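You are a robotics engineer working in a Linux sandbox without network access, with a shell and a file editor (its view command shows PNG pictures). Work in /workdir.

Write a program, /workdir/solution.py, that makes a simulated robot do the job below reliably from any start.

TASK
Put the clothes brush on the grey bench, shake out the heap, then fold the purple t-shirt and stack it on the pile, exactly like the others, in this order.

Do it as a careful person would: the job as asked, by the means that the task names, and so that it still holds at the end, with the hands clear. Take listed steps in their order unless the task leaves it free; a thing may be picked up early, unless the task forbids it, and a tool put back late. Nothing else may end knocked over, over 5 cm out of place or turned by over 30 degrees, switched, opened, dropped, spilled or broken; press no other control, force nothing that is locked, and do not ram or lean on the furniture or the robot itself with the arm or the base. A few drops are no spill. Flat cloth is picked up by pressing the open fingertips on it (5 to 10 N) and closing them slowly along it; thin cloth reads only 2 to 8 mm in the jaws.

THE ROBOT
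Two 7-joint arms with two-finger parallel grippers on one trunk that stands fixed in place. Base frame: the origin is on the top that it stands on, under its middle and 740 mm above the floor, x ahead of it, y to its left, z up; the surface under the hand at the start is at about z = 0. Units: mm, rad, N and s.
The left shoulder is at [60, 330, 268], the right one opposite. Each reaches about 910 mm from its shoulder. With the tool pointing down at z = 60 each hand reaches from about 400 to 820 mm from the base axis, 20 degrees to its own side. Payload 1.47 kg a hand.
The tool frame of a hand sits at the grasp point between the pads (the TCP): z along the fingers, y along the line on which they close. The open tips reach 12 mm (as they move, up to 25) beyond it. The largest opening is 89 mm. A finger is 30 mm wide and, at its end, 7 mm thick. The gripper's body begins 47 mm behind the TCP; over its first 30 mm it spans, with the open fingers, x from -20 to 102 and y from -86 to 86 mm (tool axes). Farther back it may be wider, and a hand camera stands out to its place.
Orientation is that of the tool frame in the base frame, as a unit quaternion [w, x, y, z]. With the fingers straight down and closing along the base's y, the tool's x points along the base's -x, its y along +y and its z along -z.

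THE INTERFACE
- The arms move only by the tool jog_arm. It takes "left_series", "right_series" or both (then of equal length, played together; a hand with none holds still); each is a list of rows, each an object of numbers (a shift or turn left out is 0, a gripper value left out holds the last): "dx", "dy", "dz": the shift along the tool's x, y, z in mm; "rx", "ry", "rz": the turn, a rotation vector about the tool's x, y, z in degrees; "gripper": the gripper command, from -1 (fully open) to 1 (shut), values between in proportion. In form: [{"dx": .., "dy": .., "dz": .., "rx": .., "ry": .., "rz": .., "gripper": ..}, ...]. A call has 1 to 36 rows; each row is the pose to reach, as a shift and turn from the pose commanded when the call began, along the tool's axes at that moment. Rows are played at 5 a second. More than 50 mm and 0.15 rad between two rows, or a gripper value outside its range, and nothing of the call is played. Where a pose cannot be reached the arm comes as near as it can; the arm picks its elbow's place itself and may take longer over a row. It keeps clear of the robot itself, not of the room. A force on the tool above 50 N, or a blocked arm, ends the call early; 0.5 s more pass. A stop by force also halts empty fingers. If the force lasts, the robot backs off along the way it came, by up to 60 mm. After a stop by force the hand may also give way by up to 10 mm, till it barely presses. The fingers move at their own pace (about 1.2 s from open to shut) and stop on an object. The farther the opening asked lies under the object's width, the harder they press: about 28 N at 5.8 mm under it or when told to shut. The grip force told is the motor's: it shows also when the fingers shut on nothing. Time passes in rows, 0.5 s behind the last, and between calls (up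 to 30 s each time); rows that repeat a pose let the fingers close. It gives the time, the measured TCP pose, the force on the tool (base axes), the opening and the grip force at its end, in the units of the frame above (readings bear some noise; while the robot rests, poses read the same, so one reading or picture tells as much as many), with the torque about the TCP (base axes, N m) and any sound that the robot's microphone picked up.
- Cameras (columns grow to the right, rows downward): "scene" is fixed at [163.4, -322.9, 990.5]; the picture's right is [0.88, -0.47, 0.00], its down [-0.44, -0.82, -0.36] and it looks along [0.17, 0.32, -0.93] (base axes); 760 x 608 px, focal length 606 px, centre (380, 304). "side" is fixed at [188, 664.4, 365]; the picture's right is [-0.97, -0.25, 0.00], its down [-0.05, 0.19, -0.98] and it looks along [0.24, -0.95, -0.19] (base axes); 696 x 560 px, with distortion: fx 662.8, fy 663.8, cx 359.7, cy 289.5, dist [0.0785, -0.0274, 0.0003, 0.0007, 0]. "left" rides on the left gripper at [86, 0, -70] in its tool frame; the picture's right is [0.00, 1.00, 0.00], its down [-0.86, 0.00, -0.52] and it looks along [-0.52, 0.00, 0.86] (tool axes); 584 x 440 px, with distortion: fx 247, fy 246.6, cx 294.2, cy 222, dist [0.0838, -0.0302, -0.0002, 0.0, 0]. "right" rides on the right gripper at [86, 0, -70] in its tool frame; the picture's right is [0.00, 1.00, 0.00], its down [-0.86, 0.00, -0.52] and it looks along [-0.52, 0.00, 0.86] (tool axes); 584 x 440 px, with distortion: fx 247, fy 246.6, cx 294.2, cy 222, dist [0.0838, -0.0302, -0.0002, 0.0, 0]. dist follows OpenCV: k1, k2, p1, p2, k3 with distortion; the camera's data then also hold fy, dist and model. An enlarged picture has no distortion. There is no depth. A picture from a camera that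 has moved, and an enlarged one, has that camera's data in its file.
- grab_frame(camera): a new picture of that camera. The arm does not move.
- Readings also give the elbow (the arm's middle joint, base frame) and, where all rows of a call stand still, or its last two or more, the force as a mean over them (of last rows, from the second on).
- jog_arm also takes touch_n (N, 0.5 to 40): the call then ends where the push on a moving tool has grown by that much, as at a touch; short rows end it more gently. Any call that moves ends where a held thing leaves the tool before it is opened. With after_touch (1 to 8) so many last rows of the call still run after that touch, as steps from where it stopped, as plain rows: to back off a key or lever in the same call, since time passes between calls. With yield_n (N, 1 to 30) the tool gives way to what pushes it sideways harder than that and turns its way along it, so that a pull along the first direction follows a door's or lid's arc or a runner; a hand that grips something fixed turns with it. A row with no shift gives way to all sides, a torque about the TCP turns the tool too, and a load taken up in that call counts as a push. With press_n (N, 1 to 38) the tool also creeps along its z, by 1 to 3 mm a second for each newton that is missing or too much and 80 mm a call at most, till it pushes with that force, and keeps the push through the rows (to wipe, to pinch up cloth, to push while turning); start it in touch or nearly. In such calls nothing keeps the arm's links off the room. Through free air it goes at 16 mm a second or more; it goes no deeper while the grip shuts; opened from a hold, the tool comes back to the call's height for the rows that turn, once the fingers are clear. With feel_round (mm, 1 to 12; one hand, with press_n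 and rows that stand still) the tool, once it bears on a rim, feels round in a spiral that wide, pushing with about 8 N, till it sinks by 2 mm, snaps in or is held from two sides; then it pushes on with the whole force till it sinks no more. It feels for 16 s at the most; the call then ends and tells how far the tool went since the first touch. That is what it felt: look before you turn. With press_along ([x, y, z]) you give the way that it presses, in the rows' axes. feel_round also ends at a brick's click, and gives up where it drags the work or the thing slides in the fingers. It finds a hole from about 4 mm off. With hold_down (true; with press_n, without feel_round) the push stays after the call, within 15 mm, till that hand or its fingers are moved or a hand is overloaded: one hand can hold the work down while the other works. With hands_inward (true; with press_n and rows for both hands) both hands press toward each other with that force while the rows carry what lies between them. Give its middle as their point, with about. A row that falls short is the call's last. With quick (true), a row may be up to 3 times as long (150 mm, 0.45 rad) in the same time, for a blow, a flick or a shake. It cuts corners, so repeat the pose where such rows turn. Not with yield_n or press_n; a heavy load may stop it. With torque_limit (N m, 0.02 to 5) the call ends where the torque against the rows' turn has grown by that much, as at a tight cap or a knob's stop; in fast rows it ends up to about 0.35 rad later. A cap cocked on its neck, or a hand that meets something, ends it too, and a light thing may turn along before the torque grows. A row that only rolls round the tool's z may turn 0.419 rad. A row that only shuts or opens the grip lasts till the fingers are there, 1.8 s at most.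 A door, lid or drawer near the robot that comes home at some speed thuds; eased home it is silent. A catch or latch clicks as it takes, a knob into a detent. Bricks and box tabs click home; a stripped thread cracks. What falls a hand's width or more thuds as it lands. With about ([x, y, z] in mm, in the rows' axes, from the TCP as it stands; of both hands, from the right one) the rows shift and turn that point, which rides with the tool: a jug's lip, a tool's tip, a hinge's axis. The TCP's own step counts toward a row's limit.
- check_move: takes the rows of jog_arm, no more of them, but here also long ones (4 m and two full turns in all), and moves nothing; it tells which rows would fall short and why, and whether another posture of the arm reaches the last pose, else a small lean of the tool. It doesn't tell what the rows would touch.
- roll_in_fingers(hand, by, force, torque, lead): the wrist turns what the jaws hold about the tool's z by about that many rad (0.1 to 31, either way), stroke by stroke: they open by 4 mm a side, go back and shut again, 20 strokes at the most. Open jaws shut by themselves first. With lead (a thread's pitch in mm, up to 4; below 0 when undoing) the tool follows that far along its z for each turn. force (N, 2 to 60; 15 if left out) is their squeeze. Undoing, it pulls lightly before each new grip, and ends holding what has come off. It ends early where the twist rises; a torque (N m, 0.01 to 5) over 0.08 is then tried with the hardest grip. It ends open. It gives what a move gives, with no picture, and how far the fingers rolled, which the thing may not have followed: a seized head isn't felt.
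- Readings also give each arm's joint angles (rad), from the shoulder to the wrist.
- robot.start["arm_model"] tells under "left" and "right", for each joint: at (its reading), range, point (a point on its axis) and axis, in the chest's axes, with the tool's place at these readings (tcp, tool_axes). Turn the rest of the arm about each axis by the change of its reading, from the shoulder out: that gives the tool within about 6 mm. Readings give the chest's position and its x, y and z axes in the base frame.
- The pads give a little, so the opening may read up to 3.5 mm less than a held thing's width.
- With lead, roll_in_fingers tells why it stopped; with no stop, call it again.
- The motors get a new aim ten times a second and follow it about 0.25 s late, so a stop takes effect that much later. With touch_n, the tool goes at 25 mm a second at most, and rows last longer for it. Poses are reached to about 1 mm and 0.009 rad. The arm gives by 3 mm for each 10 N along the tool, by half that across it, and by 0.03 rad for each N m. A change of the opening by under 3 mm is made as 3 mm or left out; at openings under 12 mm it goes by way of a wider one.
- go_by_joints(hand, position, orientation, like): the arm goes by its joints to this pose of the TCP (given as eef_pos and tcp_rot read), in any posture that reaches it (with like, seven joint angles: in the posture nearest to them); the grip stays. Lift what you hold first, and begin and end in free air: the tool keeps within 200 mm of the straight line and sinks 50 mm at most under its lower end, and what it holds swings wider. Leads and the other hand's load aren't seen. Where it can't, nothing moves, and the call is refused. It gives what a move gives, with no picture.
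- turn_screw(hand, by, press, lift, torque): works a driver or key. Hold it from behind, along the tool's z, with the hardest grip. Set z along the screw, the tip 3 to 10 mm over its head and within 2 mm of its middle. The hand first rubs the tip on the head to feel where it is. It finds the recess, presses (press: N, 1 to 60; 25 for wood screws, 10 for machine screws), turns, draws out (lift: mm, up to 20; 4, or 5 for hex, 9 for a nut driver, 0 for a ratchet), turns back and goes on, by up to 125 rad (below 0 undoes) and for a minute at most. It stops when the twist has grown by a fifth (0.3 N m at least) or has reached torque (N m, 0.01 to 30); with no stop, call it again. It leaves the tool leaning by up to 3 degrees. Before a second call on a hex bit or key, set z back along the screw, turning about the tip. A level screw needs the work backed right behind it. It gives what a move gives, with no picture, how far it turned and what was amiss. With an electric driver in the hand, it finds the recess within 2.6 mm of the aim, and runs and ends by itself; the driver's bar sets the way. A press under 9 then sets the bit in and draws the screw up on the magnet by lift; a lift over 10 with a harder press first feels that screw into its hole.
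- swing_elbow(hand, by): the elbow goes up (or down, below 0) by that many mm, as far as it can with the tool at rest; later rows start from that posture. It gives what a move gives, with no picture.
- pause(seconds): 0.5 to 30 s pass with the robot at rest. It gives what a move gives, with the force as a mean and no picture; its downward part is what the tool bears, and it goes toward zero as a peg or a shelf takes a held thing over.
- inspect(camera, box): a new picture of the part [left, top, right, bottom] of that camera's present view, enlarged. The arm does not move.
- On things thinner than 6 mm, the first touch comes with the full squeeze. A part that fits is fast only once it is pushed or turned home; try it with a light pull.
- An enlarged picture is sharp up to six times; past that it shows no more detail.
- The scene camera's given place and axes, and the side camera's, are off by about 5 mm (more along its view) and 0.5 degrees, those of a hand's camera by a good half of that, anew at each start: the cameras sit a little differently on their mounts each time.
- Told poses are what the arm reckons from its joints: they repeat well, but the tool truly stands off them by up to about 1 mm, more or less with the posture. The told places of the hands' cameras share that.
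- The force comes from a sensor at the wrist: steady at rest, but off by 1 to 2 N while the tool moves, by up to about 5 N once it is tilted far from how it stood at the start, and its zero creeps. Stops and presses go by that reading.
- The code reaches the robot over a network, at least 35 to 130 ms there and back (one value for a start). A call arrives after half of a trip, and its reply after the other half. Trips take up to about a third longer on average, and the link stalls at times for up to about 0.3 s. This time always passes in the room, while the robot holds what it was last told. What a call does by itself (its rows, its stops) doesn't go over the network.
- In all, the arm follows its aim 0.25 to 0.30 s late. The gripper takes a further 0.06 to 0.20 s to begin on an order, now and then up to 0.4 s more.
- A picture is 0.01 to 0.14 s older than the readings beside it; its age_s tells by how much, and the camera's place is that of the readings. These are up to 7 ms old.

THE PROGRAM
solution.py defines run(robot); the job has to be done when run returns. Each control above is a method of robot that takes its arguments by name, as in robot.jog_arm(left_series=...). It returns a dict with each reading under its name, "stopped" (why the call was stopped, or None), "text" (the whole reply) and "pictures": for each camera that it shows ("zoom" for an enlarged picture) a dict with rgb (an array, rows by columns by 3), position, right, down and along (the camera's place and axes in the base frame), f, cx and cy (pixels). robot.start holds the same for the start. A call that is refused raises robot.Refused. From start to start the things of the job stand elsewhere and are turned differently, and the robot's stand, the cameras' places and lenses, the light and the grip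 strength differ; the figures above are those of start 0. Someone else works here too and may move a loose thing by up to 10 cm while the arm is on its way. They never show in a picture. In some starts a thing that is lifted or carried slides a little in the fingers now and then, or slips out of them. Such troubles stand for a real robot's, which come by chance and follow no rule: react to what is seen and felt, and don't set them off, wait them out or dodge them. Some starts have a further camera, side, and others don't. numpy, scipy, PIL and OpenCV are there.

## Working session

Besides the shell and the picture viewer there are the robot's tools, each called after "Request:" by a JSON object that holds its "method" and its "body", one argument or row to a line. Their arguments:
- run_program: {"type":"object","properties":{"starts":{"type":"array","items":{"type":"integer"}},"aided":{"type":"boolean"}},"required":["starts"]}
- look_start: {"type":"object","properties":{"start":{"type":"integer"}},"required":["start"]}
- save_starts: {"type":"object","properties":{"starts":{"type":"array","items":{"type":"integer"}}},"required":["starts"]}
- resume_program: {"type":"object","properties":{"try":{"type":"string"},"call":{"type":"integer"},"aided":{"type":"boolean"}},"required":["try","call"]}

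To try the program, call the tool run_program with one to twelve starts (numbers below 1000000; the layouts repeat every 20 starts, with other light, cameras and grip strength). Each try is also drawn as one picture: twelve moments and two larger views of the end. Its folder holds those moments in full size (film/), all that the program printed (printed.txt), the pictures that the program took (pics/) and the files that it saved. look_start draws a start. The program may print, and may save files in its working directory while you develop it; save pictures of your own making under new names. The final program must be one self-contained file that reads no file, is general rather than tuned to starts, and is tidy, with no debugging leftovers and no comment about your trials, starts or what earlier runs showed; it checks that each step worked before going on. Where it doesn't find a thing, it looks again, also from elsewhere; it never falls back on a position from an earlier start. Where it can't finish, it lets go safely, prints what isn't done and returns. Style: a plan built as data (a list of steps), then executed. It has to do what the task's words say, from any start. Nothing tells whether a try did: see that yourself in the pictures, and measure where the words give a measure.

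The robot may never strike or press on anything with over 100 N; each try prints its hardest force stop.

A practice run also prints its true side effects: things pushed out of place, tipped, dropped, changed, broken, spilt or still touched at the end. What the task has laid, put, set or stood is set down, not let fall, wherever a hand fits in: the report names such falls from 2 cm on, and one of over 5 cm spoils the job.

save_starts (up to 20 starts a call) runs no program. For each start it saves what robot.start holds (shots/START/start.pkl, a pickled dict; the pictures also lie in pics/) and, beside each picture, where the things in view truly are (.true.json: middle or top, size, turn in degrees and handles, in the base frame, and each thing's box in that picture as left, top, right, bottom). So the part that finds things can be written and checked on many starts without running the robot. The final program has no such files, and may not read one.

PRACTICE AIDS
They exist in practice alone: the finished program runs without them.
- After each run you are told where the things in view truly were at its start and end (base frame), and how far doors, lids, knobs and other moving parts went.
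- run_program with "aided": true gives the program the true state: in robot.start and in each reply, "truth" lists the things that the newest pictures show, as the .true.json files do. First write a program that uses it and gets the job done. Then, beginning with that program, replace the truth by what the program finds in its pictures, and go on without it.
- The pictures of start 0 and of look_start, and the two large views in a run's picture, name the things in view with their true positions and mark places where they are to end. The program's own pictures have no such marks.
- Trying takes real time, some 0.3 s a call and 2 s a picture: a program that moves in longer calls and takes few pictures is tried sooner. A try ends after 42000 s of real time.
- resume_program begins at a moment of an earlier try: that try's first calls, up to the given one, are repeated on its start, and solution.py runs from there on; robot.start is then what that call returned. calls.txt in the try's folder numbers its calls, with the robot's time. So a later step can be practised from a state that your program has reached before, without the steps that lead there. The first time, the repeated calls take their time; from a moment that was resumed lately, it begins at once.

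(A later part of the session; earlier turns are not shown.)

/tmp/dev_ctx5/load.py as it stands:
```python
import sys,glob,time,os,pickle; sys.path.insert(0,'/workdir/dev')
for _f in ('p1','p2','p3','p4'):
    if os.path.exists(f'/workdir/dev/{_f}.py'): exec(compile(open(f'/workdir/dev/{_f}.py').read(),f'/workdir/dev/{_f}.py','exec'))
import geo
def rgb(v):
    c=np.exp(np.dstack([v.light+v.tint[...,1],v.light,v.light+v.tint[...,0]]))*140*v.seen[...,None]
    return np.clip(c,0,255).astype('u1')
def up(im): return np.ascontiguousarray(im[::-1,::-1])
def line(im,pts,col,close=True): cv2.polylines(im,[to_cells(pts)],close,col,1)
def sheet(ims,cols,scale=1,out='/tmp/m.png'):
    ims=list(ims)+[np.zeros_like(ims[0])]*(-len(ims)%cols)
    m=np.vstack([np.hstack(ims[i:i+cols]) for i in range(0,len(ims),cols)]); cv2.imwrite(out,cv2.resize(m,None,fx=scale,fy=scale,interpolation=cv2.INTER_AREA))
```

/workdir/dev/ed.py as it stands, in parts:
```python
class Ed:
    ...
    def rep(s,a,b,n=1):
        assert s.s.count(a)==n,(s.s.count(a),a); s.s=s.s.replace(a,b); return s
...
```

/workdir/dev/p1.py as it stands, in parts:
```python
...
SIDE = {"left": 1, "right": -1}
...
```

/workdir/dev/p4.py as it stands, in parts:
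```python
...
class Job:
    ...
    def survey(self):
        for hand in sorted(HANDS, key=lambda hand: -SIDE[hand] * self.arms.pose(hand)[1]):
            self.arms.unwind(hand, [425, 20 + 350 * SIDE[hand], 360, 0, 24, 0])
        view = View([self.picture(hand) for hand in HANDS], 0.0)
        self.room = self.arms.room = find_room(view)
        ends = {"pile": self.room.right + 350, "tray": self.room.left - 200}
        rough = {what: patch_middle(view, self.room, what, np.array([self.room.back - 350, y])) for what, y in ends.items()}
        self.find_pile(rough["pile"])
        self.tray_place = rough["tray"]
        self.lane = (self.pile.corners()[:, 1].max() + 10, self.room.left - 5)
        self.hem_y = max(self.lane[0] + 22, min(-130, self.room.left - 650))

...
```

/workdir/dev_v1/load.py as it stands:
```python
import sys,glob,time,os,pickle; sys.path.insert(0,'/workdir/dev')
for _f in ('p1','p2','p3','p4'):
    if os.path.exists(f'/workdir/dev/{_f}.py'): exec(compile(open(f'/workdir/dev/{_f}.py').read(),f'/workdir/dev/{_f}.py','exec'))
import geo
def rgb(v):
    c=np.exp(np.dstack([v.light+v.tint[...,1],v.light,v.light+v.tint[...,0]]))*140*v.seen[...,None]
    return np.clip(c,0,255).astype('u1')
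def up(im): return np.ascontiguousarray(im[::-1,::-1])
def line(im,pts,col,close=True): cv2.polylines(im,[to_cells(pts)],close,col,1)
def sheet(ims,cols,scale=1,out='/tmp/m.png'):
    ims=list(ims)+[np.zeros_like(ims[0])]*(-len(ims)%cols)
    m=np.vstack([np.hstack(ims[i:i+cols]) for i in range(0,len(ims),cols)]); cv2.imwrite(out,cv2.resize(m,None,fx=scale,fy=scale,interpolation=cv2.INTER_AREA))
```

```bash
cd /workdir && sed -n 320,620p dev/p4.py
```

```text
        start = np.array([min(270.0, self.room.back - 410), max(self.lane[0] + 110, -150.0)])
        end = np.array([370.0, min(start[1] + high - low, self.room.left - 150)])
        half_way = np.array([start[0], (start[1] + end[1]) / 2])
        up, down = {"z": high}, {"z": high - 110}
        self.arms.move({"left": [{"place": start + [20, 60], "z": 500, "heading": outward("left", start)}, {"place": start, **up},
                                 down, down, up, up, down, down, up, up, up, {"z": high - 40, "speed": 55},
                                 {"place": half_way, "z": (high + low) / 2 - 30, "speed": 55},
                                 {"place": end, "z": low, "heading": outward("left", end), "speed": 55}]})
        return start, end

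    def pinch_tail(self, start, end):
        """Take the end of the trailed shirt with the right hand, if it hung at full length."""
        view = View(self.look({"right": start + 0.3 * (end - start)}, z=280, heading=0), 6.0)
        if area(opened(view.mask("shirt", self.room), 20)) < 15000:
            return False
        tip, inward, _ = Shirt(view, self.room).tip(direction(bearing(start - end)))
        place = tip + 26 * direction(inward)
        strain, heading = self.easiest("right", place, inward)
        if length(place - end) < 0.6 * length(start - end) or strain == math.inf:
            return False
        self.pinch({"right": (place, heading)}, top=8)
        return True

    def shake_out(self):
        """The lowest point of a hanging shirt is a corner, so end with a corner in each hand."""
        corner, self.corner = self.corner, None
        if corner:
            self.pinch({self.work_with("left"): corner})
        by_corner = bool(corner) or self.pinch_edge(range(-180, 180, 15))
        for _ in range(4):
            start, end = self.shake_and_trail(*((840, 300) if by_corner else (740, 160)))
            if by_corner and self.pinch_tail(start, end):
                self.stretch(540)
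                return self.lay_away(470)
            self.arms.move({"left": [{"place": end + [110, 20], "z": 40}, {"opening": 60}, {}, {"z": 200}]}, speed=70)
            self.pinch_edge(bearing(start - end) + np.array([-15, 0, 15]))
            by_corner = True
        raise Trouble("the shirt does not hang loose")

    def stretch(self, width, shakes=2):
        """Lift the shirt, draw the hands apart till it pulls, and shake it."""
        self.arms.carry([{"z": 100}, {"place": [HANG_X + 40, self.hem_y + 320], "z": 580, "angle": 90, "width": width}, {}], speed=80)
        if not self.arms.carry([{"width": 820}], speed=5, touch_n=3):
            raise Trouble("the shirt does not come taut")
        width = self.arms.bar()[5] - 6
        up, down = {"z": 580}, {"z": 490}
        self.arms.carry([{"width": width - 10}, *[down, down, up, up] * shakes, {"width": width}], speed=FAST)

    def lay_away(self, depth):
        """Lay the stretched shirt down so that the hands end at the wall."""
        y, width = sum(self.lane) / 2, self.arms.bar()[5]
        start, end = np.array([HANG_X, y]), np.array([self.room.back - 68, y])
        slope_from = np.clip(depth - 15, end[0] - start[0], 520)
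        self.lay(start, end, slope_from, 14, min(width, self.lane[1] - self.lane[0] - 50))
        self.note_hold(end, width, -1, slope_from - (end[0] - start[0]))

    def lay_toward(self):
        """Lay the stretched shirt down so that the hands end near the robot; what hung on the far side ends on top."""
        y, width = self.hem_y + 312, self.arms.bar()[5]
        start, end = np.array([self.room.back - 75, y]), np.array([self.nearest_x([y + width / 2, y - width / 2]), y])
        self.arms.carry([{"place": [min(start[0], 420), y], "z": 530}, {"place": start + [27, 0], "z": 515}, {}])
        self.lay(start, end, length(end - start) - 10, 14)
        self.note_hold(end - [PLEAT, 0], width, 1)

    # ------------------------------------------------------------ spreading

    def see_fit(self):
        self.fit = Fit.best(self.see_shirt(), self.hold)

    def best_pair(self):
        """Of the landmarks in sight, the two that bring the shirt nearest to lying spread with its hem to the right."""
        ranks = {("shoulder", True): 0, ("sleeve", False): 2, ("shoulder", False): 2.5, ("sleeve", True): 3}
        spots, options = self.fit.spots() if self.fit.score > 150 else {}, []
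        pinches = {key: self.easiest("right" if key[0] == "hem" else "left", *spots[key][:2]) for key in spots}
        upper = [key for key in spots if key[0] != "hem" and pinches[key][0] < math.inf]
        for left, right in itertools.product(upper, spots.keys() & {("hem", 1), ("hem", -1)}):
            span = spots[left][0] - spots[right][0]
            if length(span) > 230 and span[1] > -40 and pinches[right][0] < math.inf:
                ends = np.array([np.multiply(LANDMARKS[name][0], [1, side]) for name, side in (left, right)])
                cost = ranks[left[0], left[1] == right[1]] + 2.5 * (length(ends - self.fit.held).max() < 110)
                cost += sum(spots[key][2] + pinches[key][0] / 80 for key in (left, right))
                options.append((cost, ends, {hand: (spots[key][0], pinches[key][1]) for key, hand in zip((left, right), HANDS)}))
        if options:
            return min(options, key=lambda option: option[0])[1:]
        if upper:
            key = min(upper, key=lambda key: (key[0] == "sleeve") + spots[key][2] + pinches[key][0] / 80)
            self.corner = spots[key][0], pinches[key][1]
        raise Trouble("no corners of the shirt can be made out that would bring its hem to the right")

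    def spread(self):
        """Take better and better pairs of corners, till the shirt lies flat along the bench."""
        for _ in range(5):
            self.see_fit()
            if self.fit.fold_ends() is not None:
                return
            ends, spots = self.best_pair()
            self.pinch(spots)
            self.stretch(length(ends[1] - ends[0]) - 80)
            if ends[0, 1] * ends[1, 1] > 0:
                self.lay_toward()
            else:
                self.lay_away(np.abs((PATTERN - ends[0]) @ direction(bearing(ends[1] - ends[0]) + 90)).max())
        raise Trouble("the shirt does not come to lie flat")

    # ------------------------------------------------------------ folding

    def pinch_line(self, ends):
        """Pinch a line along the bench: its shoulder end with the left hand, its hem end with the right."""
        axis = bearing(ends[1] - ends[0])
        self.pinch({hand: (end, self.easiest(hand, end, axis, 45)[1]) for hand, end in zip(HANDS, ends)})

    def fold_first_side(self):
        """Lifted by its far fold line and laid toward the robot, the shirt turns over, with that side folded onto it."""
        face_up = self.fit.face_up()
        for _ in range(4):
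            ends, turns_over = self.fit.fold_ends(), self.hold.trail[0] > 0
            if ends is None:
                raise Trouble("the shirt does not lie spread")
            self.pinch_line(ends)
            self.stretch(length(ends[1] - ends[0]) - 10, shakes=0)
            self.lay_toward()
            self.see_fit()
            face_up = self.fit.face_up() or face_up != turns_over
            if turns_over and not face_up and self.second_fold() is not None:
                return
        raise Trouble("the first side does not fold")

    def second_fold(self):
        """Where to pinch the sleeve and the hem, and where to bring them; None unless the first fold is straight and in its place."""
        ends, shirt = self.fit.fold_ends(), self.fit.shirt
        if ends is None:
            return None
        fold = shirt.edge[(shirt.normals[:, 0] < -0.8) & (shirt.edge[:, 1] < ends[0, 1]) & (shirt.edge[:, 1] > ends[1, 1])]
        if len(fold) < 40:
            return None
        line = np.polyfit(fold[:, 1], fold[:, 0], 1)
        halves = ends[:, 0] - FOLD_ENDS[:, 1] - np.polyval(line, ends[:, 1])
        if np.abs(np.polyval(line, fold[:, 1]) - fold[:, 0]).max() > 20 or np.abs(halves - PACKET[1] / 2).max() > 30:
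            return None
        grips = [self.side_grip(hand, anchor, points) for hand, anchor, points in zip(HANDS, FOLD_ENDS, (SLEEVE_GRIPS, HEM_GRIPS))]
        if any(grip is None for grip in grips):
            return None
        grips, across = np.array(grips), direction(-math.degrees(math.atan(line[0])))
        beyond = (grips[:, 0] - np.polyval(line, grips[:, 1])) * across[0] - np.clip(2 * halves.mean(), PACKET[1] - 10, PACKET[1] + 6)
        return grips, beyond, across

    def side_grip(self, hand, anchor, points):
        """The first of some points on the far side of the pattern that lies well on the cloth and in reach."""
        side = [1, self.fit.free_side()]
        for place in self.fit.locate(anchor * side, spread=170).place(points * side):
            if value_at(self.fit.shirt.depth, place) > 18 and self.easiest(hand, place, 90, 45)[0] < 25:
                return place
        return None

    def fold_second_side(self):
        grips, beyond, across = self.second_fold()
        self.pinch_line(grips)
        paths = {}
        for hand, grip, radius in zip(HANDS, grips, beyond):
            way = 2 * radius - PLEAT - 8
            paths[hand] = [{"place": grip - share * way * across, "z": 16 + rise * (0.6 * radius - 5)}
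                           for share, rise in ((0.03, 0.2), (0.25, 0.8), (0.55, 1.0), (0.85, 0.6), (1.0, 0.05))]
            paths[hand] += [{}, {"opening": 36}, {}, {"z": 130}]
        self.arms.move(paths, speed=35)
        self.seen = self.see_shirt(z=8)
        self.strip = self.seen.folded(90)
        self.check_shape(self.seen, self.strip, (660, PACKET[1]), (45, 24), 18)

    def check_shape(self, shirt, box, size, tolerance, stray):
        if (np.abs(np.subtract(box.size, size)) > tolerance).any():
            raise Trouble(f"the folded shirt measures {box.size[0]:.0f} by {box.size[1]:.0f} mm")
        if np.abs(box.local(shirt.edge)[:, 1]).max() > box.size[1] / 2 + stray:
            raise Trouble("a part of the shirt sticks out")

    def end_spots(self, box, end, bite):
        """Where the inner fingers go at the two corners of an end; the left hand takes the far one."""
        edge = box.local(self.seen.edge) * [end, 1]
        sides = edge[np.abs(edge[:, 0] - box.size[0] / 2 + 78) < 34, 1]
        spots = {}
        for hand, across in zip(HANDS, (sides.min() + SCOOP["inset"], sides.max() - SCOOP["inset"])):
            along = edge[np.abs(edge[:, 1] - across) < 10, 0].max()
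            spots[hand] = box.at(end * (along - bite), across)
        return spots

    def see_collar(self, angle):
        """The middle of the strip at its collar's points, seen by the hands that hold up its hem."""
        view, hands = View([self.picture(hand) for hand in HANDS], 6.0), self.arms.bar()[:2]
        local = turned(MAP[opened(view.mask("shirt", self.room), 15)] - hands, -angle)
        local = local[(local[:, 0] > 130) & (np.abs(local[:, 1]) < 220)]
        tip = np.percentile(local[:, 0], 99.8) if len(local) > 2000 else 0
        if not 230 < tip < 560:
            raise Trouble("the collar is not in sight")
        sides = np.percentile(local[np.abs(local[:, 0] - tip + 80) < 25, 1], [2, 98])
        return hands + turned([tip, sides.mean()], angle)

    def fold_hem_over(self):
        """Lifting the hem draws the collar to where both hands will reach it; then the hem goes over the fold."""
        self.find_pile(self.pile.middle)
        angle, along = self.strip.angle, direction(self.strip.angle)
        self.scoop(self.end_spots(self.strip, -1, SCOOP["hem_bite"]), angle, SCOOP["hem_thick"])
        start = self.arms.bar()[:2]
        top = start + along * min(0, max(-215, self.lane[0] - 290) - start[1])
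        self.arms.carry([{"z": 40, "speed": SLOW}, {"place": top, "z": 330, "slant": 0}, {"place": top + 70 * along, "z": 315}, {}])
        collar = self.see_collar(angle)
        end = collar - (HEM_SHORT + SCOOP["hem_bite"]) * along
        self.arms.carry([{"place": end - 270 * along, "z": 275, "angle": angle - 90}, {"place": end - 125 * along, "z": 185, "slant": -10},
                         {"place": end - 35 * along, "z": 80}, *self.smoothing_release(end, 30, angle)])
        self.packet = Box(collar - PACKET[0] / 2 * along, PACKET, angle)
        self.see_packet("left", self.packet.at(110), 12.0)

    def see_packet(self, hand, above, z):
        self.seen = Shirt(View(self.look({self.work_with(hand): above}, z=z + 330), z), self.room)
        self.packet = self.seen.folded(self.packet.angle)
        self.check_shape(self.seen, self.packet, PACKET, (30, 24), 15)

    def stack(self):
        """Hung by its open end and laid down away from the robot, the packet turns face up."""
        packet, pile = self.packet, self.pile
        self.scoop(self.end_spots(packet, 1, SCOOP["bite"]), packet.angle + 180, SCOOP["thick"])
        bar, hang = self.arms.bar(), PACKET[0] - 30 - SCOOP["bite"]
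        start, end, z = pile.at(12 - PACKET[0] / 2), pile.at(hang - PACKET[0] / 2), PILE_HEIGHT + hang
        self.arms.carry([{"z": 45, "speed": SLOW}, {"place": bar[:2] - 0.8 * hang * direction(packet.angle), "z": z + 45, "slant": 0},
                         {"place": [max(start[0], 300), start[1]], "angle": bar[4] + pile.angle + 180 - packet.angle},
                         {"place": start, "z": z + 25, "speed": 35}, {}, {}])
        self.arms.carry([{"z": z - 5, "speed": SLOW}, {"place": end - 25 * direction(pile.angle), "z": PILE_HEIGHT + 45},
                         *self.smoothing_release(end, PILE_HEIGHT + 26, pile.angle)])
        self.packet = pile
        self.see_packet("right", pile.middle, PILE_HEIGHT + 14)
        if np.abs(pile.local(self.packet.corners()) - pile.local(pile.corners())).max() > 22:
            raise Trouble("the shirt does not lie square on the pile")
        if area(self.seen.print) < 450:
            raise Trouble("the shirt does not lie face up")

    # ------------------------------------------------------------ ending

    def let_go(self):
        """Put down whatever is held, and open the hands above it."""
        hands = [hand for hand in HANDS if self.arms.opening[hand] < 25]
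        self.arms.holding.clear()
        if not hands:
            return
        stages = [([{"z": min(130, *(self.arms.pose(hand)[2] for hand in hands))}], {"speed": STEADY}),
                  ([{"z": 20}], {"speed": 5, "touch_n": 4}), ([{"opening": 60}, {}, {"z": 220}], {"speed": STEADY})]
        for path, options in stages:
            with contextlib.suppress(Trouble, self.robot.Refused):
                self.arms.move(dict.fromkeys(hands, path), **options)

    def clear_hands(self):
        self.rest(*HANDS)


@dataclass
class Step:
    name: str
    action: callable
    tries: int = 3
    back_to: str = None         # where to go on after a failure; by default this step is repeated


PLAN = [
    Step("look over the bench", Job.survey),
    Step("put the brush on the bench", Job.put_brush_on_bench, tries=5),
    Step("make room", Job.park_tray, tries=4),
    Step("shake out the heap", Job.shake_out, tries=5),
    Step("spread the shirt", Job.spread, tries=6, back_to="shake out the heap"),
    Step("fold the first side", Job.fold_first_side, tries=4, back_to="spread the shirt"),
    Step("fold the second side", Job.fold_second_side, back_to="shake out the heap"),
    Step("fold the hem over", Job.fold_hem_over, back_to="shake out the heap"),
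    Step("stack the shirt on the pile", Job.stack, back_to="shake out the heap"),
    Step("put the tray back", Job.return_tray),
    Step("clear the hands", Job.clear_hands),
]


def run(robot):
    job = Job(robot)
    names = [step.name for step in PLAN]
    failures = dict.fromkeys(names, 0)
    index = 0
    while index < len(PLAN):
        step = PLAN[index]
        try:
            step.action(job)
            print(f"done: {step.name}")
            index += 1
        except (Trouble, robot.Refused) as trouble:
            print(f"could not {step.name}: {trouble}")
            failures[step.name] += 1
            if job.room:
                job.let_go()
            if failures[step.name] >= step.tries:
                print("not done: " + ", ".join(names[index:]))
                return
            index = names.index(step.back_to or step.name)
```

```bash
cd /workdir && cat sim/mock.py dev/dbg.py
```

```text
import sys,os,time,pickle,traceback
os.environ['OMP_NUM_THREADS']='1'; os.environ['OPENBLAS_NUM_THREADS']='1'
sys.path.insert(0,'/workdir/sim'); exec(open('/workdir/dev/load.py').read()); cv2.setNumThreads(1)
from cloth import Cloth,K,f4
def heap(seed,c):
    fn=f'/workdir/sim/heap{seed}_{c}.npy'
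    if not os.path.exists(fn):
        r=np.random.RandomState(seed); q=Cloth(c=c); q.X[:,1]-=300
        def go(ids,d,T):
            q.W[:]=1; q.W[ids]=0; q.V[ids,:3]=np.array(d)/T
            for _ in range(int(T*50)): q.advance(20)
        for k in range(2):
            ids=[r.randint(q.n)]; go(ids,[0,0,750],1.2); go(ids,[0,0,0],.4)
            for _ in range(4): go(ids,[*r.randn(2)*60,-170],.4)
            go([],[0,0,0],.6)
        np.save(fn,q.X)
    X=np.load(fn); X[:,:2]-=(X[:,:2].max(0)+X[:,:2].min(0))/2; return X
def col(t,l): return 150*np.exp(np.array([t[0]+.02,0,t[1]-.08])+l)
class Thing:
    def __init__(s,name,box,z,h): s.name,s.box,s.z,s.h=name,box,z,h
class Mock:
    class Refused(Exception): pass
    def __init__(s,no,seed=0,c=23,layers=99,fine=0):
        s.fine=fine
        s.rnd=np.random.RandomState(seed*100+no); T=geo.truth(no); S=geo.start(no); s.layers=layers
        cx,cy=[t for n,t in T.items() if 'bench' in n][0]['top'][:2]; s.room=Room(cx-390,cx+400,cy-690,cy+690)
        g=lambda k:[t for n,t in T.items() if k in n]
        p=g('pink')[0]; b=g('brush')[0]; t=g('tray')
        bx=lambda t,size,ref:Box(np.array(t['centre'][:2]),size,wrap(t.get('turn',t.get('turn_deg',0))+ref,0,180))
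        s.pile=Thing('pile',Box(np.array(p['centre'][:2]),(372,286),wrap(p['yaw']+90,0,180)),0,44)
        s.brush=Thing('brush',Box(np.array(b['centre'][:2]),(126,42),b['yaw']),44,30)
        s.tray=Thing('tray',Box(np.array(t[0]['centre'][:2]) if t else np.array([cx+20,cy+520.]),(310,230),wrap(t[0]['yaw'],0,180) if t else 5),0,50); s.tray0=s.tray.box.middle.copy()
        s.c=Cloth(c=c); X=heap((no+seed*7)%20,c); X[:,:2]=turned(X[:,:2],s.rnd.uniform(0,360))
        lo,hi=s.pile.box.corners()[:,1].max(),s.tray.box.corners()[:,1].min()
        X[:,:2]+=[cx,(lo+hi)/2]; X[:,2]+=40; s.c.X[:]=X; s.c.wall,s.c.left=s.room.back,s.room.left
        s.p={h:np.array(S[h+'_eef_pos'],float) for h in HANDS}; s.R={h:Rotation.from_quat(np.roll(S[h+'_tcp_rot'],-1)) for h in HANDS}
        s.g=dict.fromkeys(HANDS,89.); s.aimg=dict(s.g); s.att={h:None for h in HANDS}; s.rigid={h:None for h in HANDS}; s.stop={h:0. for h in HANDS}
        s.scooping=False; s.final=dict(s.g); s.t=0; s.awake=0; s.still=0; s.film=[]; s.film3=[]; s.F={h:np.zeros(3) for h in HANDS}; s.warned={}; s.moved=False; s.npic=0; s.tag=''
        s.err={h:(s.rnd.randn(3)*1.6,Rotation.from_rotvec(s.rnd.randn(3)*.003)) for h in HANDS}
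        s.obstacles(); s.idle(1); s.awake=0; s.still=99; s.start=s.read()
    def obstacles(s):
        o=[]
        for t in (s.pile,s.tray):
            if t.z<50: o+=[[*t.box.middle,0,math.sin(math.radians(t.box.angle))],[t.box.size[0]/2-10,t.box.size[1]/2-10,t.z+t.h,10]]
        for h in HANDS: o+=[[*SHOULDER[h][:2],0,0],[0,0,330,65]]
        o+=[[0,0,0,0],[0,0,900,35]]
        s.c.OB=np.array(o,'f4')
    def tip(s,h): return s.p[h]+s.R[h].apply([0,0,TIP])
    def read(s,stopped=None):
        d=dict(clock=s.t,stopped=stopped,text='',pictures={})
        for h in HANDS:
            w=s.p[h]-s.R[h].apply([76,0,247])-SHOULDER[h]; l=length(w); up=np.array([0,0,1.])-w*w[2]/l/l
            d.update({h+'_eef_pos':s.p[h].tolist(),h+'_tcp_rot':np.roll(s.R[h].as_quat(),1).tolist(),h+'_finger_gap':round(s.g[h],1),h+'_force':s.F[h].round(1).tolist(),h+'_grip_force':28.*(s.g[h]>s.aimg[h]+.5),
                      h+'_joint angles':[0]*7,h+'_elbow':SHOULDER[h]+w*.45+up/length(up)*math.sqrt(max(330**2-l*l/4,0))})
        return d
    def warn(s,k,v):
        if v<s.warned.get(k,(0,))[0]: s.warned[k]=(round(float(v)),round(s.t),s.tag)
    def check(s):
        B={}
        for h in HANDS:
            w=s.p[h]-s.R[h].apply([0,0,247]); out=direction(outward(h,s.tip(h))); f=s.R[h].apply([0,0,1]); w=w-76*np.array([*(out*-f[2]),f[:2]@out])
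            s.warn('reach '+h,649-length(w-SHOULDER[h]))
            b=B[h]=s.tip(h)+s.R[h].apply(HULL[:,:3]); r=HULL[:,3]
            s.warn('wall '+h,min((s.room.back-b[:,0]-r).min(),(b[:,1]-s.room.right-r).min()))
            s.warn('shelf '+h,(np.maximum(s.room.back-300-b[:,0],700-b[:,2])-r).min())
            s.warn('floor '+h,(b[1:,2]-r[1:]).min())
            for o in HANDS: s.warn('base '+h,(np.hypot(length(b[:,:2]-SHOULDER[o][:2]),np.maximum(b[:,2]-330,0))-r-65).min())
            s.warn('pole '+h,(length(b[:,:2])-r-35).min())
            s.warn('roll '+h,170-abs(wrap(bearing(s.R[h].apply([1,0,0])) -bearing(out))) if f[2]<-.8 else 0)
            for t in (s.tray,s.pile):
                if s.rigid[h] is not t and 'tray' not in s.tag and 'room' not in s.tag and 'stack' not in s.tag: s.warn(t.name+' '+h,(np.hypot(np.maximum(t.box.distance(b[:,:2]),0),np.maximum(b[:,2]-t.z-t.h,0))-r*[.2,1,1,1,1,1]).min())
        T=s.tray.box
        for o in HANDS: s.warn('tray-base',T.distance(SHOULDER[o][:2])-65)
        s.warn('tray-wall',min(s.room.back-T.corners()[:,0].max(),T.corners()[:,1].min()-s.room.right)); s.warn('tray-pole',T.distance(np.zeros(2))-45)
        s.warn('hands',(length(B['left'][:,None]-B['right'][None])-HULL[:,3]-HULL[:,3:]).min()-15)
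    def cloth(s,dt=.02):
        c=s.c; c.W[:]=1; held=False
        for h in HANDS:
            if s.att[h]:
                ids,loc,side,g0=s.att[h]; q=loc.copy(); k=min(1,s.g[h]/g0); q[:,1]=side*(s.g[h]/2-1)+(loc[:,1]-side*g0/2)*k; 
                c.W[ids]=0; c.V[ids,:3]=(s.tip(h)+s.R[h].apply(q)-c.X[ids,:3])/dt; held|=np.abs(c.V[ids]).max()>1
        if held: s.still=0
        if s.still<15:
            c.advance(20); s.awake+=dt; s.moved=True; s.still=s.still+1 if np.percentile(np.abs(c.V[:,:3]).max(1),99)<12 else 0
            for h in HANDS: s.F[h]=.7*s.F[h]+.3*(c.F[s.att[h][0],:3].sum(0) if s.att[h] else 0)
            m=c.X[:,2]>-5
            s.warn('cloth on tray',(np.maximum(s.tray.box.distance(c.X[:,:2]),c.X[:,2]-s.tray.z-s.tray.h)-3).min())
        s.t+=dt
    def idle(s,T):
        for _ in range(int(T*50)): s.fingers(); s.cloth()
    def top(s,h,xy=None):
        t=s.tip(h); z=44. if s.pile.box.distance(t[:2])<0 else 0.; q=s.R[h].inv().apply(s.c.X[:,:3]-t)
        m=(np.abs(q[:,0])<22)&(np.abs(np.abs(q[:,1])-s.g[h]/2)<12)
        return z,m,q
    def fingers(s):
        for h in HANDS:
            g,a=s.g[h],s.aimg[h]
            if a<g and s.final[h]<5 and not s.att[h] and not s.rigid[h] and g>20:
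                t=s.tip(h); s.stop[h]=0
                if s.brush.box.distance(t[:2])<-8 and t[2]<s.brush.z+25: s.rigid[h]=s.brush; s.stop[h]=39
                elif abs(s.tray.box.distance(t[:2]))<18 and t[2]<s.tray.z+40: s.rigid[h]=s.tray; s.stop[h]=2.8
                else:
                    z,m,q=s.top(h); deep=25 if s.scooping else 9; m&=q[:,2]<deep
                    if m.any():
                        ids=np.nonzero(m)[0]; side=np.sign(q[ids,1])
                        if len(set(side))==1:
                            far=np.nonzero((np.abs(q[:,0])<22)&(q[:,1]*-side[0]>0)&(np.abs(q[:,1])<g/2)&(q[:,2]<deep))[0]; q[far,1]=-side[0]*g/2; ids=np.r_[ids,far]; side=np.sign(q[ids,1])
                        s.att[h]=(ids,q[ids],side,g); s.stop[h]=min(2+len(ids)*.35,12)
                if s.rigid[h]: r=s.rigid[h]; r.rel=(s.R[h].inv().apply([*(r.box.middle-t[:2]),r.z-t[2]]),r.box.angle-bearing(s.R[h].apply([0,1,0])))
            if a>g+.01 and g>s.stop[h]+3:
                if s.att[h]: s.att[h]=None; s.still=0; s.F[h]*=0
                if s.rigid[h]: r=s.rigid[h]; r.z=44. if s.pile.box.distance(r.box.middle)<0 else 0.; r.box.angle=wrap(r.box.angle,0,180); s.rigid[h]=None; s.obstacles()
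                s.stop[h]=0
            s.g[h]=max(g+np.clip(a-g,-1.5,1.5),min(s.stop[h],g))
            if r:=s.rigid[h]:
                q=s.tip(h)+s.R[h].apply(r.rel[0]); r.box.middle=q[:2]; r.z=q[2]; r.box.angle=r.rel[1]+bearing(s.R[h].apply([0,1,0]))
                if r is s.tray: s.obstacles()
    def jog_arm(s,left_series=None,right_series=None,quick=False,touch_n=None,press_n=None):
        ser={h:x for h,x in zip(HANDS,(left_series,right_series)) if x}; n={len(x) for x in ser.values()}
        if len(n)>1 or not 1<=min(n)<=36 or (quick and press_n): raise s.Refused('rows')
        n=min(n); P={};Q={};G={}; dur=np.full(n,.2)
        for h,x in ser.items():
            a=np.array([[0]*6+[1-2*s.aimg[h]/89]]+[[r[k] for k in('dx','dy','dz','rx','ry','rz','gripper')] for r in x]); r=Rotation.from_rotvec(a[:,3:6],degrees=True)
            d=length(np.diff(a[:,:3],axis=0)); w=(r[:-1].inv()*r[1:]).magnitude()
            if d.max()>50*(1+2*quick) or w.max()>.15*(1+2*quick) or np.abs(a[:,6]).max()>1: raise s.Refused(f'row too long {d.max():.0f} {w.max():.2f}')
            P[h]=s.p[h]+s.R[h].apply(a[:,:3]); Q[h]=s.R[h]*r; G[h]=(1-a[:,6])*44.5; s.final[h]=G[h][-1]; s.scooping=not press_n
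            if touch_n: dur=np.maximum(dur,d/25)
            dur=np.maximum(dur,np.where((d<.5)&(np.abs(np.diff(G[h]))>12),np.abs(np.diff(G[h]))/74+.2,0))
            if press_n:
                z,m,q=s.top(h); t=s.tip(h); z+=min(1+m.sum()*.5,max(s.c.X[m,2].max()-z,0)*.6+1) if m.any() else 0
                z=t[2]-3 if n==2 else z; s.warn('press start '+h,22-(t[2]-z)); P[h][1:,2]-=min(t[2]-z,22); dur[0]=1.5
        T=np.r_[0,np.cumsum(dur)]; sl={h:Slerp(T,Q[h]) for h in ser}; F0={h:s.F[h].copy() for h in HANDS}; why=None; end=T[-1]; t=0; u=np.zeros(2); cut=1e9
        while t<end+.5:
            t+=.02; 
            for h in ser:
                ta=min(max(t-.13,0),end,cut); k=.14 if t<end+.4 else .6
                s.p[h]=s.p[h]+k*(np.array([np.interp(ta,T,x) for x in P[h].T])-s.p[h]); s.R[h]=s.R[h]*Rotation.from_rotvec(k*(s.R[h].inv()*sl[h](ta)).as_rotvec())
                s.aimg[h]=G[h][min(np.searchsorted(T,max(t-.1,1e-3)),n)]
                r=s.rigid[h]; hit=r and r.z<(44 if s.pile.box.distance(r.box.middle)<0 else 0)-.5
                hit=hit or (touch_n and s.tip(h)[2]<(44 if s.pile.box.distance(s.tip(h)[:2])<0 else 0))
                if touch_n and all(s.att.values()):
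                    a,b=(s.att[k][0] for k in HANDS); hit=hit or (length(s.c.X[a,None,:3]-s.c.X[None,b,:3])-length(s.c.U[a,None]-s.c.U[None,b])).max()>4
                if touch_n and not why and (hit or length(s.F[h]-F0[h])>touch_n): why='touch'; end=min(t,end); cut=ta
                if length(s.F[h])>15: s.warn('pull '+h,-length(s.F[h]))
            s.fingers(); s.cloth()
            if round(t*50)%10==0: s.check()
            if s.fine and round(t*50)%s.fine==0: s.snap()
        s.idle(.14); s.snap(); return s.read(why)
    def go_by_joints(s,hand,position,orientation,like):
        s.p[hand]=np.array(position); s.R[hand]=Rotation.from_quat(np.roll(orientation,-1)); s.t+=3; return s.read()
    def pause(s,seconds): s.idle(seconds); return s.read()
    def grab_frame(s,camera):
        s.idle(.3); s.npic+=1; h=camera; R=s.R[h]; ax=np.array([[0,1,0],[-.857,0,-.515],[-.515,0,.857]]); told=R.apply(ax); pos=s.p[h]+R.apply([86,0,-70])
        A=(R*s.err[h][1]).apply(ax); E=pos+R.apply(s.err[h][0]); w,hh,f=584,440,247.
        u,v=np.meshgrid(np.arange(w,dtype='f4'),np.arange(hh,dtype='f4')); d=np.dstack([(u-294)/f,(v-222)/f,np.ones_like(u)])@A.astype('f4')
        k=np.where(d[...,2]<-.01,-E[2]/np.minimum(d[...,2],-.01),1e4); x,y=E[0]+k*d[...,0],E[1]+k*d[...,1]; r=s.room
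        im=np.empty((hh,w,3),'f4'); im[:]=col((0,0),0); im[(x<r.near)|(y>r.left)]=col((.1,-.2),-.6); im[(x>r.back-3)]=col((0,0),-1); im[(x>r.back+6)|((y<r.right)&(x>r.near))]=col((.03,-.05),.25)
        Z=np.where((x>r.near)&(y<r.left),k+2,1e4).astype('f4'); O=np.zeros((hh,w,4),'f4')
        def S(X): q=(X-E)@A.T; return f4(np.c_[294+f*q[:,0]/q[:,2],222+f*q[:,1]/q[:,2],q[:,2]])
        for t,name,sz in ((s.pile,'pile',(340,276)),(s.tray,'tray',None),(s.brush,'brush',None)):
            b=Box(t.box.at(-8),sz,t.box.angle) if sz else t.box; gx,gy=np.meshgrid(np.linspace(-.5,.5,7),np.linspace(-.5,.5,7))
            X=np.c_[b.middle+turned(np.c_[gx.ravel()*b.size[0],gy.ravel()*b.size[1]],b.angle),np.full(49,t.z+t.h)]; i=np.array([a*7+c for a in range(6) for c in range(6)])
            Z0=Z.copy(); K['raster'](72,np.r_[np.c_[i,i+1,i+7],np.c_[i+1,i+8,i+7]].astype('i4').copy(),S(X),f4(X),w,hh,Z,O); im[Z<Z0]=col(COLOURS[name],-.3)
        c=s.c; Z0=Z.copy(); K['raster'](len(c.T),c.T,S(c.X[:,:3]),f4(np.c_[c.U,np.abs(c.N[:,2])]),w,hh,Z,O); m=Z<Z0; o=O[m]
        pr=(o[:,3]>0)&((((np.abs(o[:,0])-52)/42)**2+((o[:,1]-208)/30)**2<1)|((np.abs(o[:,0])<95)&(np.abs(o[:,1]-186)<4)))
        im[m]=np.where(pr[:,None],col((.09,.33),-1.3),col(COLOURS['shirt'],-.7))*(.7+.3*o[:,2:3])
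        im=np.clip(cv2.GaussianBlur(im,(0,0),.6)+s.rnd.randn(hh,w,3)*2,0,255).astype('u1')
        d=s.read(); d['pictures']={h:dict(rgb=im,position=pos,right=told[0],down=told[1],along=told[2],f=f,cx=294,cy=222)}; return d
    def draw(s,res=5.):
        r=s.room; y0=s.pile.box.middle[1]-200; c=s.c; X=c.X.copy(); N=c.N.copy()
        c.X[:,0],c.X[:,1]=-X[:,1],X[:,0]; bx=(-r.left-60,-r.left+1240,r.near-10,r.back+20); a=c.view((0,1,2),bx,res)
        px=lambda p:np.int32(np.c_[(-p[:,1]-bx[0])/res,(bx[3]-p[:,0])/res])
        for t in (s.pile,s.tray,s.brush): cv2.polylines(a,[px(t.box.corners())],True,(0,90,0))
        cv2.polylines(a,[px(np.array([[r.near,r.left],[r.back,r.left],[r.back,r.right]]))],False,(0,0,0))
        for h in HANDS:
            cv2.circle(a,px(SHOULDER[h][None])[0].tolist(),int(65/res),(90,90,90))
            if s.tip(h)[2]<250 or s.att[h]: cv2.circle(a,px(s.tip(h)[None])[0].tolist(),3,(0,0,0) if h=='left' else (0,200,255),-1)
        if X[:,2].max()>200 and res>4:
            m=-X[:,1].mean(); b=c.view((0,2,1),(m-400,m+400,-20,900),7.); a[-b.shape[0]:,-b.shape[1]:]=b
        c.X[:]=X; cv2.putText(a,f'{s.t:.0f} {s.tag[:14]} z{s.tip("left")[2]:.0f},{s.tip("right")[2]:.0f}',(2,10),0,.35,(0,0,0)); return a
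    def draw3(s):
        c=s.c; X=c.X.copy(); m=(X.max(0)+X.min(0))/2; c.X[:,0],c.X[:,1]=m[1]-X[:,1],X[:,0]-m[0]
        a=np.hstack([c.view((0,1,2),(-360,360,-270,270),3.),c.view((0,2,1),(-360,360,-10,530),3.),c.view((1,2,0),(-270,270,-10,530),3.)]); c.X[:]=X
        cv2.putText(a,f'{s.t:.1f} {s.tag[:14]} z{s.tip("left")[2]:.0f},{s.tip("right")[2]:.0f}',(2,10),0,.35,(0,0,0)); return a
    def snap(s):
        if s.moved and s.awake>0 and s.fine: s.film3.append(s.draw3())
        if s.moved and s.awake>0: s.film.append(s.draw()); s.moved=False
    def judge(s):
        q=s.pile.box.local(s.c.X[:,:2]); lo,hi=q.min(0),q.max(0); off=np.r_[lo+[186,143],hi-[186,143]]
        neck=np.argmin(length(s.c.U-[0,10])); near=length(q-q[neck])<14
        chest=np.argmin(length(s.c.U-[0,150])); K['normals'](s.c.n,len(s.c.T),s.c.X,s.c.T,s.c.N)
        ok=np.abs(off).max()<25 and np.abs(hi-lo-[372,286]).max()<25 and s.c.X[neck,2]>s.c.X[near,2].max()-3 and s.c.N[chest,2]<-.5 and q[neck,0]>100 and abs(q[neck,1])<30
        return f'{"OK  " if ok else "FAIL"} edges {off.round().astype(int).tolist()} neck {q[neck].round().tolist()} z {s.c.X[:,2].min():.0f}..{s.c.X[:,2].max():.0f} tray {length(s.tray.box.middle-s.tray0):.0f} awake {s.awake:.0f}s t {s.t:.0f} pics {s.npic}'
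def cheat(job,m,pair):
    r=m.rnd; side=r.choice([1,-1]); P={'side':[(623,211*side),(66,190*side)],'diag':[(623,211*side),(170,-332*side)],'sleeves':[(170,332),(170,-332)]}[pair]
    P=(np.array(P,float)+r.randn(2,2)*6)[::-1]; w=length(P[0]-P[1]); y=sum(job.lane)/2
    job.arms.move({h:[dict(place=[265,y+SIDE[h]*(w/2-8)],z=600,heading=r.choice([0,45*SIDE[h]]),opening=0)] for h in HANDS})
    c=m.c; U=c.U[:,::-1]; e=(P[0]-P[1])/w; a=(U-P.mean(0))@e; b=(U-P.mean(0))@turned(e,90); f=r.choice([1,-1])
    c.X[:,0]=265+f*12*np.tanh(b/12); c.X[:,1]=y+a*(w-16)/w; c.X[:,2]=600-np.maximum(np.abs(b)-6,0); c.V[:]=0
    for h,p in zip(HANDS,P):
        ids=np.nonzero(length(U-p)<20)[0]; m.att[h]=(ids,m.R[h].inv().apply(c.X[ids,:3]-m.tip(h))*[1,0,1],np.sign(r.randn(len(ids)))*0,60); m.g[h]=m.stop[h]=4; job.arms.holding.add(h)
    m.still=0; job.arms.now=m.pause(.5); job.stretch(w-60); job.lay_toward() if pair=='side' else job.lay_away(np.abs((PATTERN-P[0])@turned(e,90)).max())
exec(compile(open('/workdir/dev/dbg.py').read(),'/workdir/dev/dbg.py','exec'))
if __name__=='__main__':
    import contextlib
    kw={a.split('=')[0]:eval(a.split('=')[1]) for a in sys.argv[1:] if '=' in a}; lim=kw.pop('lim',500); pair=kw.pop('pair',0); DBG['until']={0:None,1:'fold the first side',2:'fold the second side',3:'shake out the heap',4:'fold the hem over',5:'stack the shirt on the pile'}[kw.pop('until',0)]
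    for no in [int(a) for a in sys.argv[1:] if '=' not in a]:
        d=f'/tmp/mk/{no}'; os.system(f'rm -rf {d}; mkdir -p {d}'); os.chdir(d); t0=time.time(); m=Mock(no,**kw); DBG.update(mock=m,limit=lambda:m.awake>lim)
        if pair:
            def once(job):
                DBG['job']=job; m.tag='cheat'; PLAN[3].action=real; cheat(job,m,['','side','diag','sleeves'][pair])
            real=PLAN[3].action; PLAN[3].action=once
        with contextlib.redirect_stdout(open('printed.txt','w')):
            try: run(m)
            except BaseException: print(traceback.format_exc())
        pickle.dump(m.film,open('film.pkl','wb')); pickle.dump(m.film3,open('film3.pkl','wb')); np.save('X.npy',m.c.X); cv2.imwrite('end.png',m.draw(2.))
        print(no,m.judge(),f'{time.time()-t0:.0f}s',m.warned); print(''.join('    '+l for l in open('printed.txt') if not l.startswith('done')),end='',flush=True)


import time as _time, functools as _ft, traceback as _tb, builtins as _bi
DBG = dict(mock=None, limit=None, job=None, n=0, hours=2.6)
_run = run
class _Limit(BaseException): pass
def _fmt(v):
    if isinstance(v, np.ndarray): return str(v.round(1).tolist())
    if isinstance(v, (float, np.floating)): return f'{v:.1f}'
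    if isinstance(v, dict): return '{' + ', '.join(f'{k}: {_fmt(x)}' for k, x in v.items()) + '}'
    if isinstance(v, (list, tuple)): return '(' + ', '.join(map(_fmt, v)) + ')'
    if isinstance(v, Box): return f'Box{_fmt((v.middle, v.size, v.angle))}'
    if isinstance(v, (str, int, bool, type(None), np.integer, np.bool_)): return str(v)
    return type(v).__name__
PLAN[8].tries = 1
def log(*a): _bi.print(f"{DBG['job'].arms.now['clock']:6.1f}", *map(_fmt, a), file=DBG['log'], flush=True)
def _after(cls, name, fn):
    old = getattr(cls, name)
    @_ft.wraps(old)
    def new(self, *a, **k):
        r = old(self, *a, **k)
        try: fn(self, r, *a, **k)
        except Exception: log('dbg error', _tb.format_exc())
        return r
    setattr(cls, name, new)
def _image(shirt):
    v = shirt.view
    im = np.clip(np.exp(np.dstack([v.light + v.tint[..., 1], v.light, v.light + v.tint[..., 0]])) * 190 * v.seen[..., None], 0, 255).astype('u1')
    for c in to_cells(shirt.edge): im[c[1], c[0]] = (0, 255, 255)
    return im
def _save(im, tag):
    r = DBG['job'].room; a, b = to_cells([r.near + 60, r.left - 1120]), to_cells([r.back + 20, r.left + 40]); a = np.maximum(a, 0)
    im = np.ascontiguousarray(im[a[1]:b[1], a[0]:b[0]][::-1, ::-1]); DBG['n'] += 1
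    cv2.putText(im, f"{DBG['n']} {DBG['job'].arms.now['clock']:.0f}s {tag}", (3, 14), 0, .45, (0, 255, 0)); cv2.imwrite(f"d{DBG['n']:02d}.png", im)
def _shirt(self, r, *a, **k):
    DBG['shirt'] = self; _save(_image(self), f'area {area(self.mask) / 1000:.0f} hid {self.hidden:.0f}')
def _fit(self, r, *a, **k):
    f = self.fit; im = _image(f.shirt)
    for part, c in ((f.main, (0, 255, 0)), (f.flap, (255, 200, 0))):
        for p in to_cells(part.place(SEAM)[f.flat(part) > 0]): im[p[1], p[0]] = c
    cv2.polylines(im, [to_cells(f.hold.ends)], False, (0, 0, 255))
    for p in to_cells(f.shirt.printed()): im[p[1], p[0]] = (255, 255, 255)
    spots = f.spots()
    for s in spots.values(): cv2.circle(im, to_cells(s[0]).tolist(), 4, (0, 128, 255))
    DBG['n'] -= 1; _save(im, f'fit {f.score:.0f} up {f.face_up()} hid {f.shirt.hidden:.0f}')
    log('FIT', DBG['n'], f.score, 'held', f.held, 'up', f.face_up(), 'ends', f.fold_ends(), list(spots))
    if m := DBG['mock']:
        log('   true held', DBG.get('held'))
def _send(self, r, rows, options):
    n = self.now; DBG['calls'] = DBG.get('calls', 0) + 1
    log('  jog', len(rows), options, n['stopped'] or '', *[f"| {h[0]} {self.pose(h)[:5].round().astype(int).tolist()} gap {self.gap(h)} g{n[h + '_grip_force']} F{n[h + '_force']} q3 {n[h + '_joint angles'][2]:.1f}" for h in rows[0]])
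    if 'short' in n['text']: log('   TEXT', n['text'][:420].replace('\n', ' / '))
    if (m := DBG['mock']) and all(m.att.values()): DBG['held'] = np.array([m.c.U[m.att[h][0]].mean(0)[::-1] for h in HANDS])
    if DBG['limit'](): raise _Limit
_after(Shirt, '__init__', _shirt); _after(Job, 'see_fit', _fit); _after(Arms, 'send', _send)
def _trace(name):
    old = getattr(Job, name)
    @_ft.wraps(old)
    def new(self, *a, **k):
        log('>', name, a, k or '')
        r = old(self, *a, **k)
        if r is not None: log('<', name, r)
        return r
    setattr(Job, name, new)
for _n in 'find grasp free_place pinch scoop lay shake_and_trail stretch lay_toward lay_away best_pair second_fold check_shape note_hold carry_tray see_collar end_spots'.split():
    if hasattr(Job, _n): _trace(_n)
def _step(step):
    old = step.action
    def new(job):
        DBG['job'] = job; DBG['step'] = step.name; log('=====', step.name, f"real {(_time.time() - DBG['t0']) / 60:.0f} min")
        if DBG['mock']: DBG['mock'].tag = step.name
        if step.name == DBG.get('until'): raise _Limit
        try: return old(job)
        except Exception as e: log('!!!!!', step.name, repr(e)); raise
    step.action = new
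for _s in PLAN: _step(_s)
def _shot(job, tag):
    if DBG['mock']: return
    DBG['s'] = DBG.get('s', 0) + 1; ims = []
    for cam in ('scene', 'side'):
        if cam in job.robot.start['pictures']: ims.append(cv2.resize(job.robot.grab_frame(camera=cam)['pictures'][cam]['rgb'][..., ::-1], (700, 560)))
    im = np.hstack(ims); cv2.putText(im, f"s{DBG['s']} {job.arms.now['clock']:.0f}s {tag}", (3, 550), 0, .9, (0, 255, 0), 2); cv2.imwrite(f"s{DBG['s']:02d}.jpg", im); log('SHOT', DBG['s'], tag)
for _n in ('shake_and_trail', 'stretch', 'see_shirt', 'see_packet', 'scoop', 'see_collar'): _after(Job, _n, lambda self, r, *a, _n=_n, **k: _shot(self, _n))
_after(Arms, 'unwind', lambda self, r, hand, pose: log('UNWIND', hand, self.now[hand + '_joint angles']))
_carry = Arms.carry
def _carry2(self, path, **k):
    job = DBG['job']
    if DBG.get('step', '').startswith(('stack', 'fold the hem')) and path[0].get('z') in (40, 45):
        bar = self.bar(); _carry(self, [path[0], {'place': bar[:2] + 0.15 * (path[1]['place'] - bar[:2]), 'z': 95}], **k); _shot(job, 'lifted')
        if not DBG['mock']: [job.robot.grab_frame(camera=h) for h in HANDS]
        r = _carry(self, path[1:], **k)
        if DBG['step'].startswith('stack'): _shot(job, 'hang')
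        return r
    return _carry(self, path, **k)
Arms.carry = _carry2
_check = Job.check_shape
def _check2(self, shirt, box, size, tolerance, stray):
    try: _check(self, shirt, box, size, tolerance, stray)
    except Trouble as t:
        log('LENIENT', str(t)); _check(self, shirt, box, size, (90, 90) if size[0] < 500 else (70, 45), 90 if size[0] < 500 else 60)
Job.check_shape = _check2
_VAR = {}
def run(robot):
    import os, re
    SCOOP.update(_VAR.get(int(re.findall(r'\d+', os.getcwd())[-1]) % 20, {}))
    DBG.update(log=open('log.txt', 'w'), n=0, t0=_time.time())
    if not DBG['mock']: DBG['limit'] = lambda: _time.time() - DBG['t0'] > DBG['hours'] * 3600 or DBG['job'].arms.now['clock'] > DBG.get('clock', 1e9)
    try: _run(robot)
    except _Limit: print('limit')
```

```bash
cd /workdir && cat dev/ed.py dev/load.py sim/film.py sim/film3.py && python3 - <<'E'
import sys; sys.path.insert(0,'dev')
from ed import Ed
with Ed('dev/p4.py') as e:
    e.rep("[425, 20 + 350 * SIDE[hand], 360, 0, 24, 0])","[425, 20 + 350 * SIDE[hand], 360, 0, 24, 0, 0])")
E
time sim/par.sh "lim=200 pair=1 fine=30" 0 3 4 7 | tail -40
```

```text
class Ed:
    def __init__(s,f): s.f=f; s.s=open(f).read()
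    def rep(s,a,b,n=1):
        assert s.s.count(a)==n,(s.s.count(a),a); s.s=s.s.replace(a,b); return s
    def between(s,a,b,new):
        i=s.s.index(a); j=s.s.index(b,i); s.s=s.s[:i]+new+s.s[j:]; return s
    def __enter__(s): return s
    def __exit__(s,t,*a):
        if not t: open(s.f,'w').write(s.s)
import sys,glob,time,os,pickle; sys.path.insert(0,'/workdir/dev')
for _f in ('p1','p2','p3','p4'):
    if os.path.exists(f'/workdir/dev/{_f}.py'): exec(compile(open(f'/workdir/dev/{_f}.py').read(),f'/workdir/dev/{_f}.py','exec'))
import geo
def rgb(v):
    c=np.exp(np.dstack([v.light+v.tint[...,1],v.light,v.light+v.tint[...,0]]))*140*v.seen[...,None]
    return np.clip(c,0,255).astype('u1')
def up(im): return np.ascontiguousarray(im[::-1,::-1])
def line(im,pts,col,close=True): cv2.polylines(im,[to_cells(pts)],close,col,1)
def sheet(ims,cols,scale=1,out='/tmp/m.png'):
    ims=list(ims)+[np.zeros_like(ims[0])]*(-len(ims)%cols)
    m=np.vstack([np.hstack(ims[i:i+cols]) for i in range(0,len(ims),cols)]); cv2.imwrite(out,cv2.resize(m,None,fx=scale,fy=scale,interpolation=cv2.INTER_AREA))
import sys,pickle,cv2,numpy as np
f=pickle.load(open(f'/tmp/mk/{sys.argv[1]}/film.pkl','rb')); print(len(f)); a=[int(x) for x in sys.argv[2:]]; f=f[slice(*a)] if a else f; f=f[:48]; c=6
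f+=[f[0]*0]*(-len(f)%c); cv2.imwrite('/tmp/m.png',np.vstack([np.hstack(f[i:i+c]) for i in range(0,len(f),c)]))
import sys,pickle,cv2,numpy as np
f=pickle.load(open(f'/tmp/mk/{sys.argv[1]}/film3.pkl','rb')); print(len(f)); a=[int(x) for x in sys.argv[2:]]; f=f[slice(*a)] if a else f; f=f[:24]; c=3
f+=[f[0]*0]*(-len(f)%c); cv2.imwrite('/tmp/m.png',np.vstack([np.hstack(f[i:i+c]) for i in range(0,len(f),c)]))
0 FAIL edges [243, 431, 182, 754] neck [182.0, 867.0] z 1..47 tray 988 awake 203s t 352 pics 34 109s {}
    could not fold the first side: the first side does not fold
    could not fold the first side: the shirt does not lie spread
    could not spread the shirt: no corners of the shirt can be made out that would bring its hem to the right
    could not spread the shirt: no corners of the shirt can be made out that would bring its hem to the right
    limit
3 FAIL edges [105, 448, -101, 793] neck [26.0, 896.0] z 8..594 tray 978 awake 201s t 389 pics 58 109s {'pull left': (-57, 389, 'spread the shirt'), 'pull right': (-57, 389, 'spread the shirt')}
    could not fold the first side: the shirt does not lie spread
    could not fold the first side: the first side does not fold
    could not spread the shirt: no corners of the shirt can be made out that would bring its hem to the right
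    could not spread the shirt: no corners of the shirt can be made out that would bring its hem to the right
    limit
4 FAIL edges [63, 520, 21, 653] neck [-88.0, 532.0] z 1..317 tray 166 awake 201s t 400 pics 66 112s {'cloth on tray': (-4, 301, 'shake out the heap'), 'shelf right': (-1, 239, 'spread the shirt')}
    could not fold the first side: the shirt does not lie spread
    could not spread the shirt: no corners of the shirt can be made out that would bring its hem to the right
    could not spread the shirt: no corners of the shirt can be made out that would bring its hem to the right
    could not spread the shirt: no corners of the shirt can be made out that would bring its hem to the right
    could not shake out the heap: the place to pinch is out of reach
    limit
7 FAIL edges [21, 388, 51, 821] neck [14.0, 841.0] z 1..32 tray 969 awake 204s t 337 pics 41 106s {'shelf left': (-6, 186, 'shake out the heap')}
    could not fold the first side: the shirt does not lie spread
    could not spread the shirt: no corners of the shirt can be made out that would bring its hem to the right
    could not spread the shirt: no corners of the shirt can be made out that would bring its hem to the right
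    could not spread the shirt: no corners of the shirt can be made out that would bring its hem to the right
    limit
real	3m41.787s
user	7m8.080s
sys	0m2.598s
```

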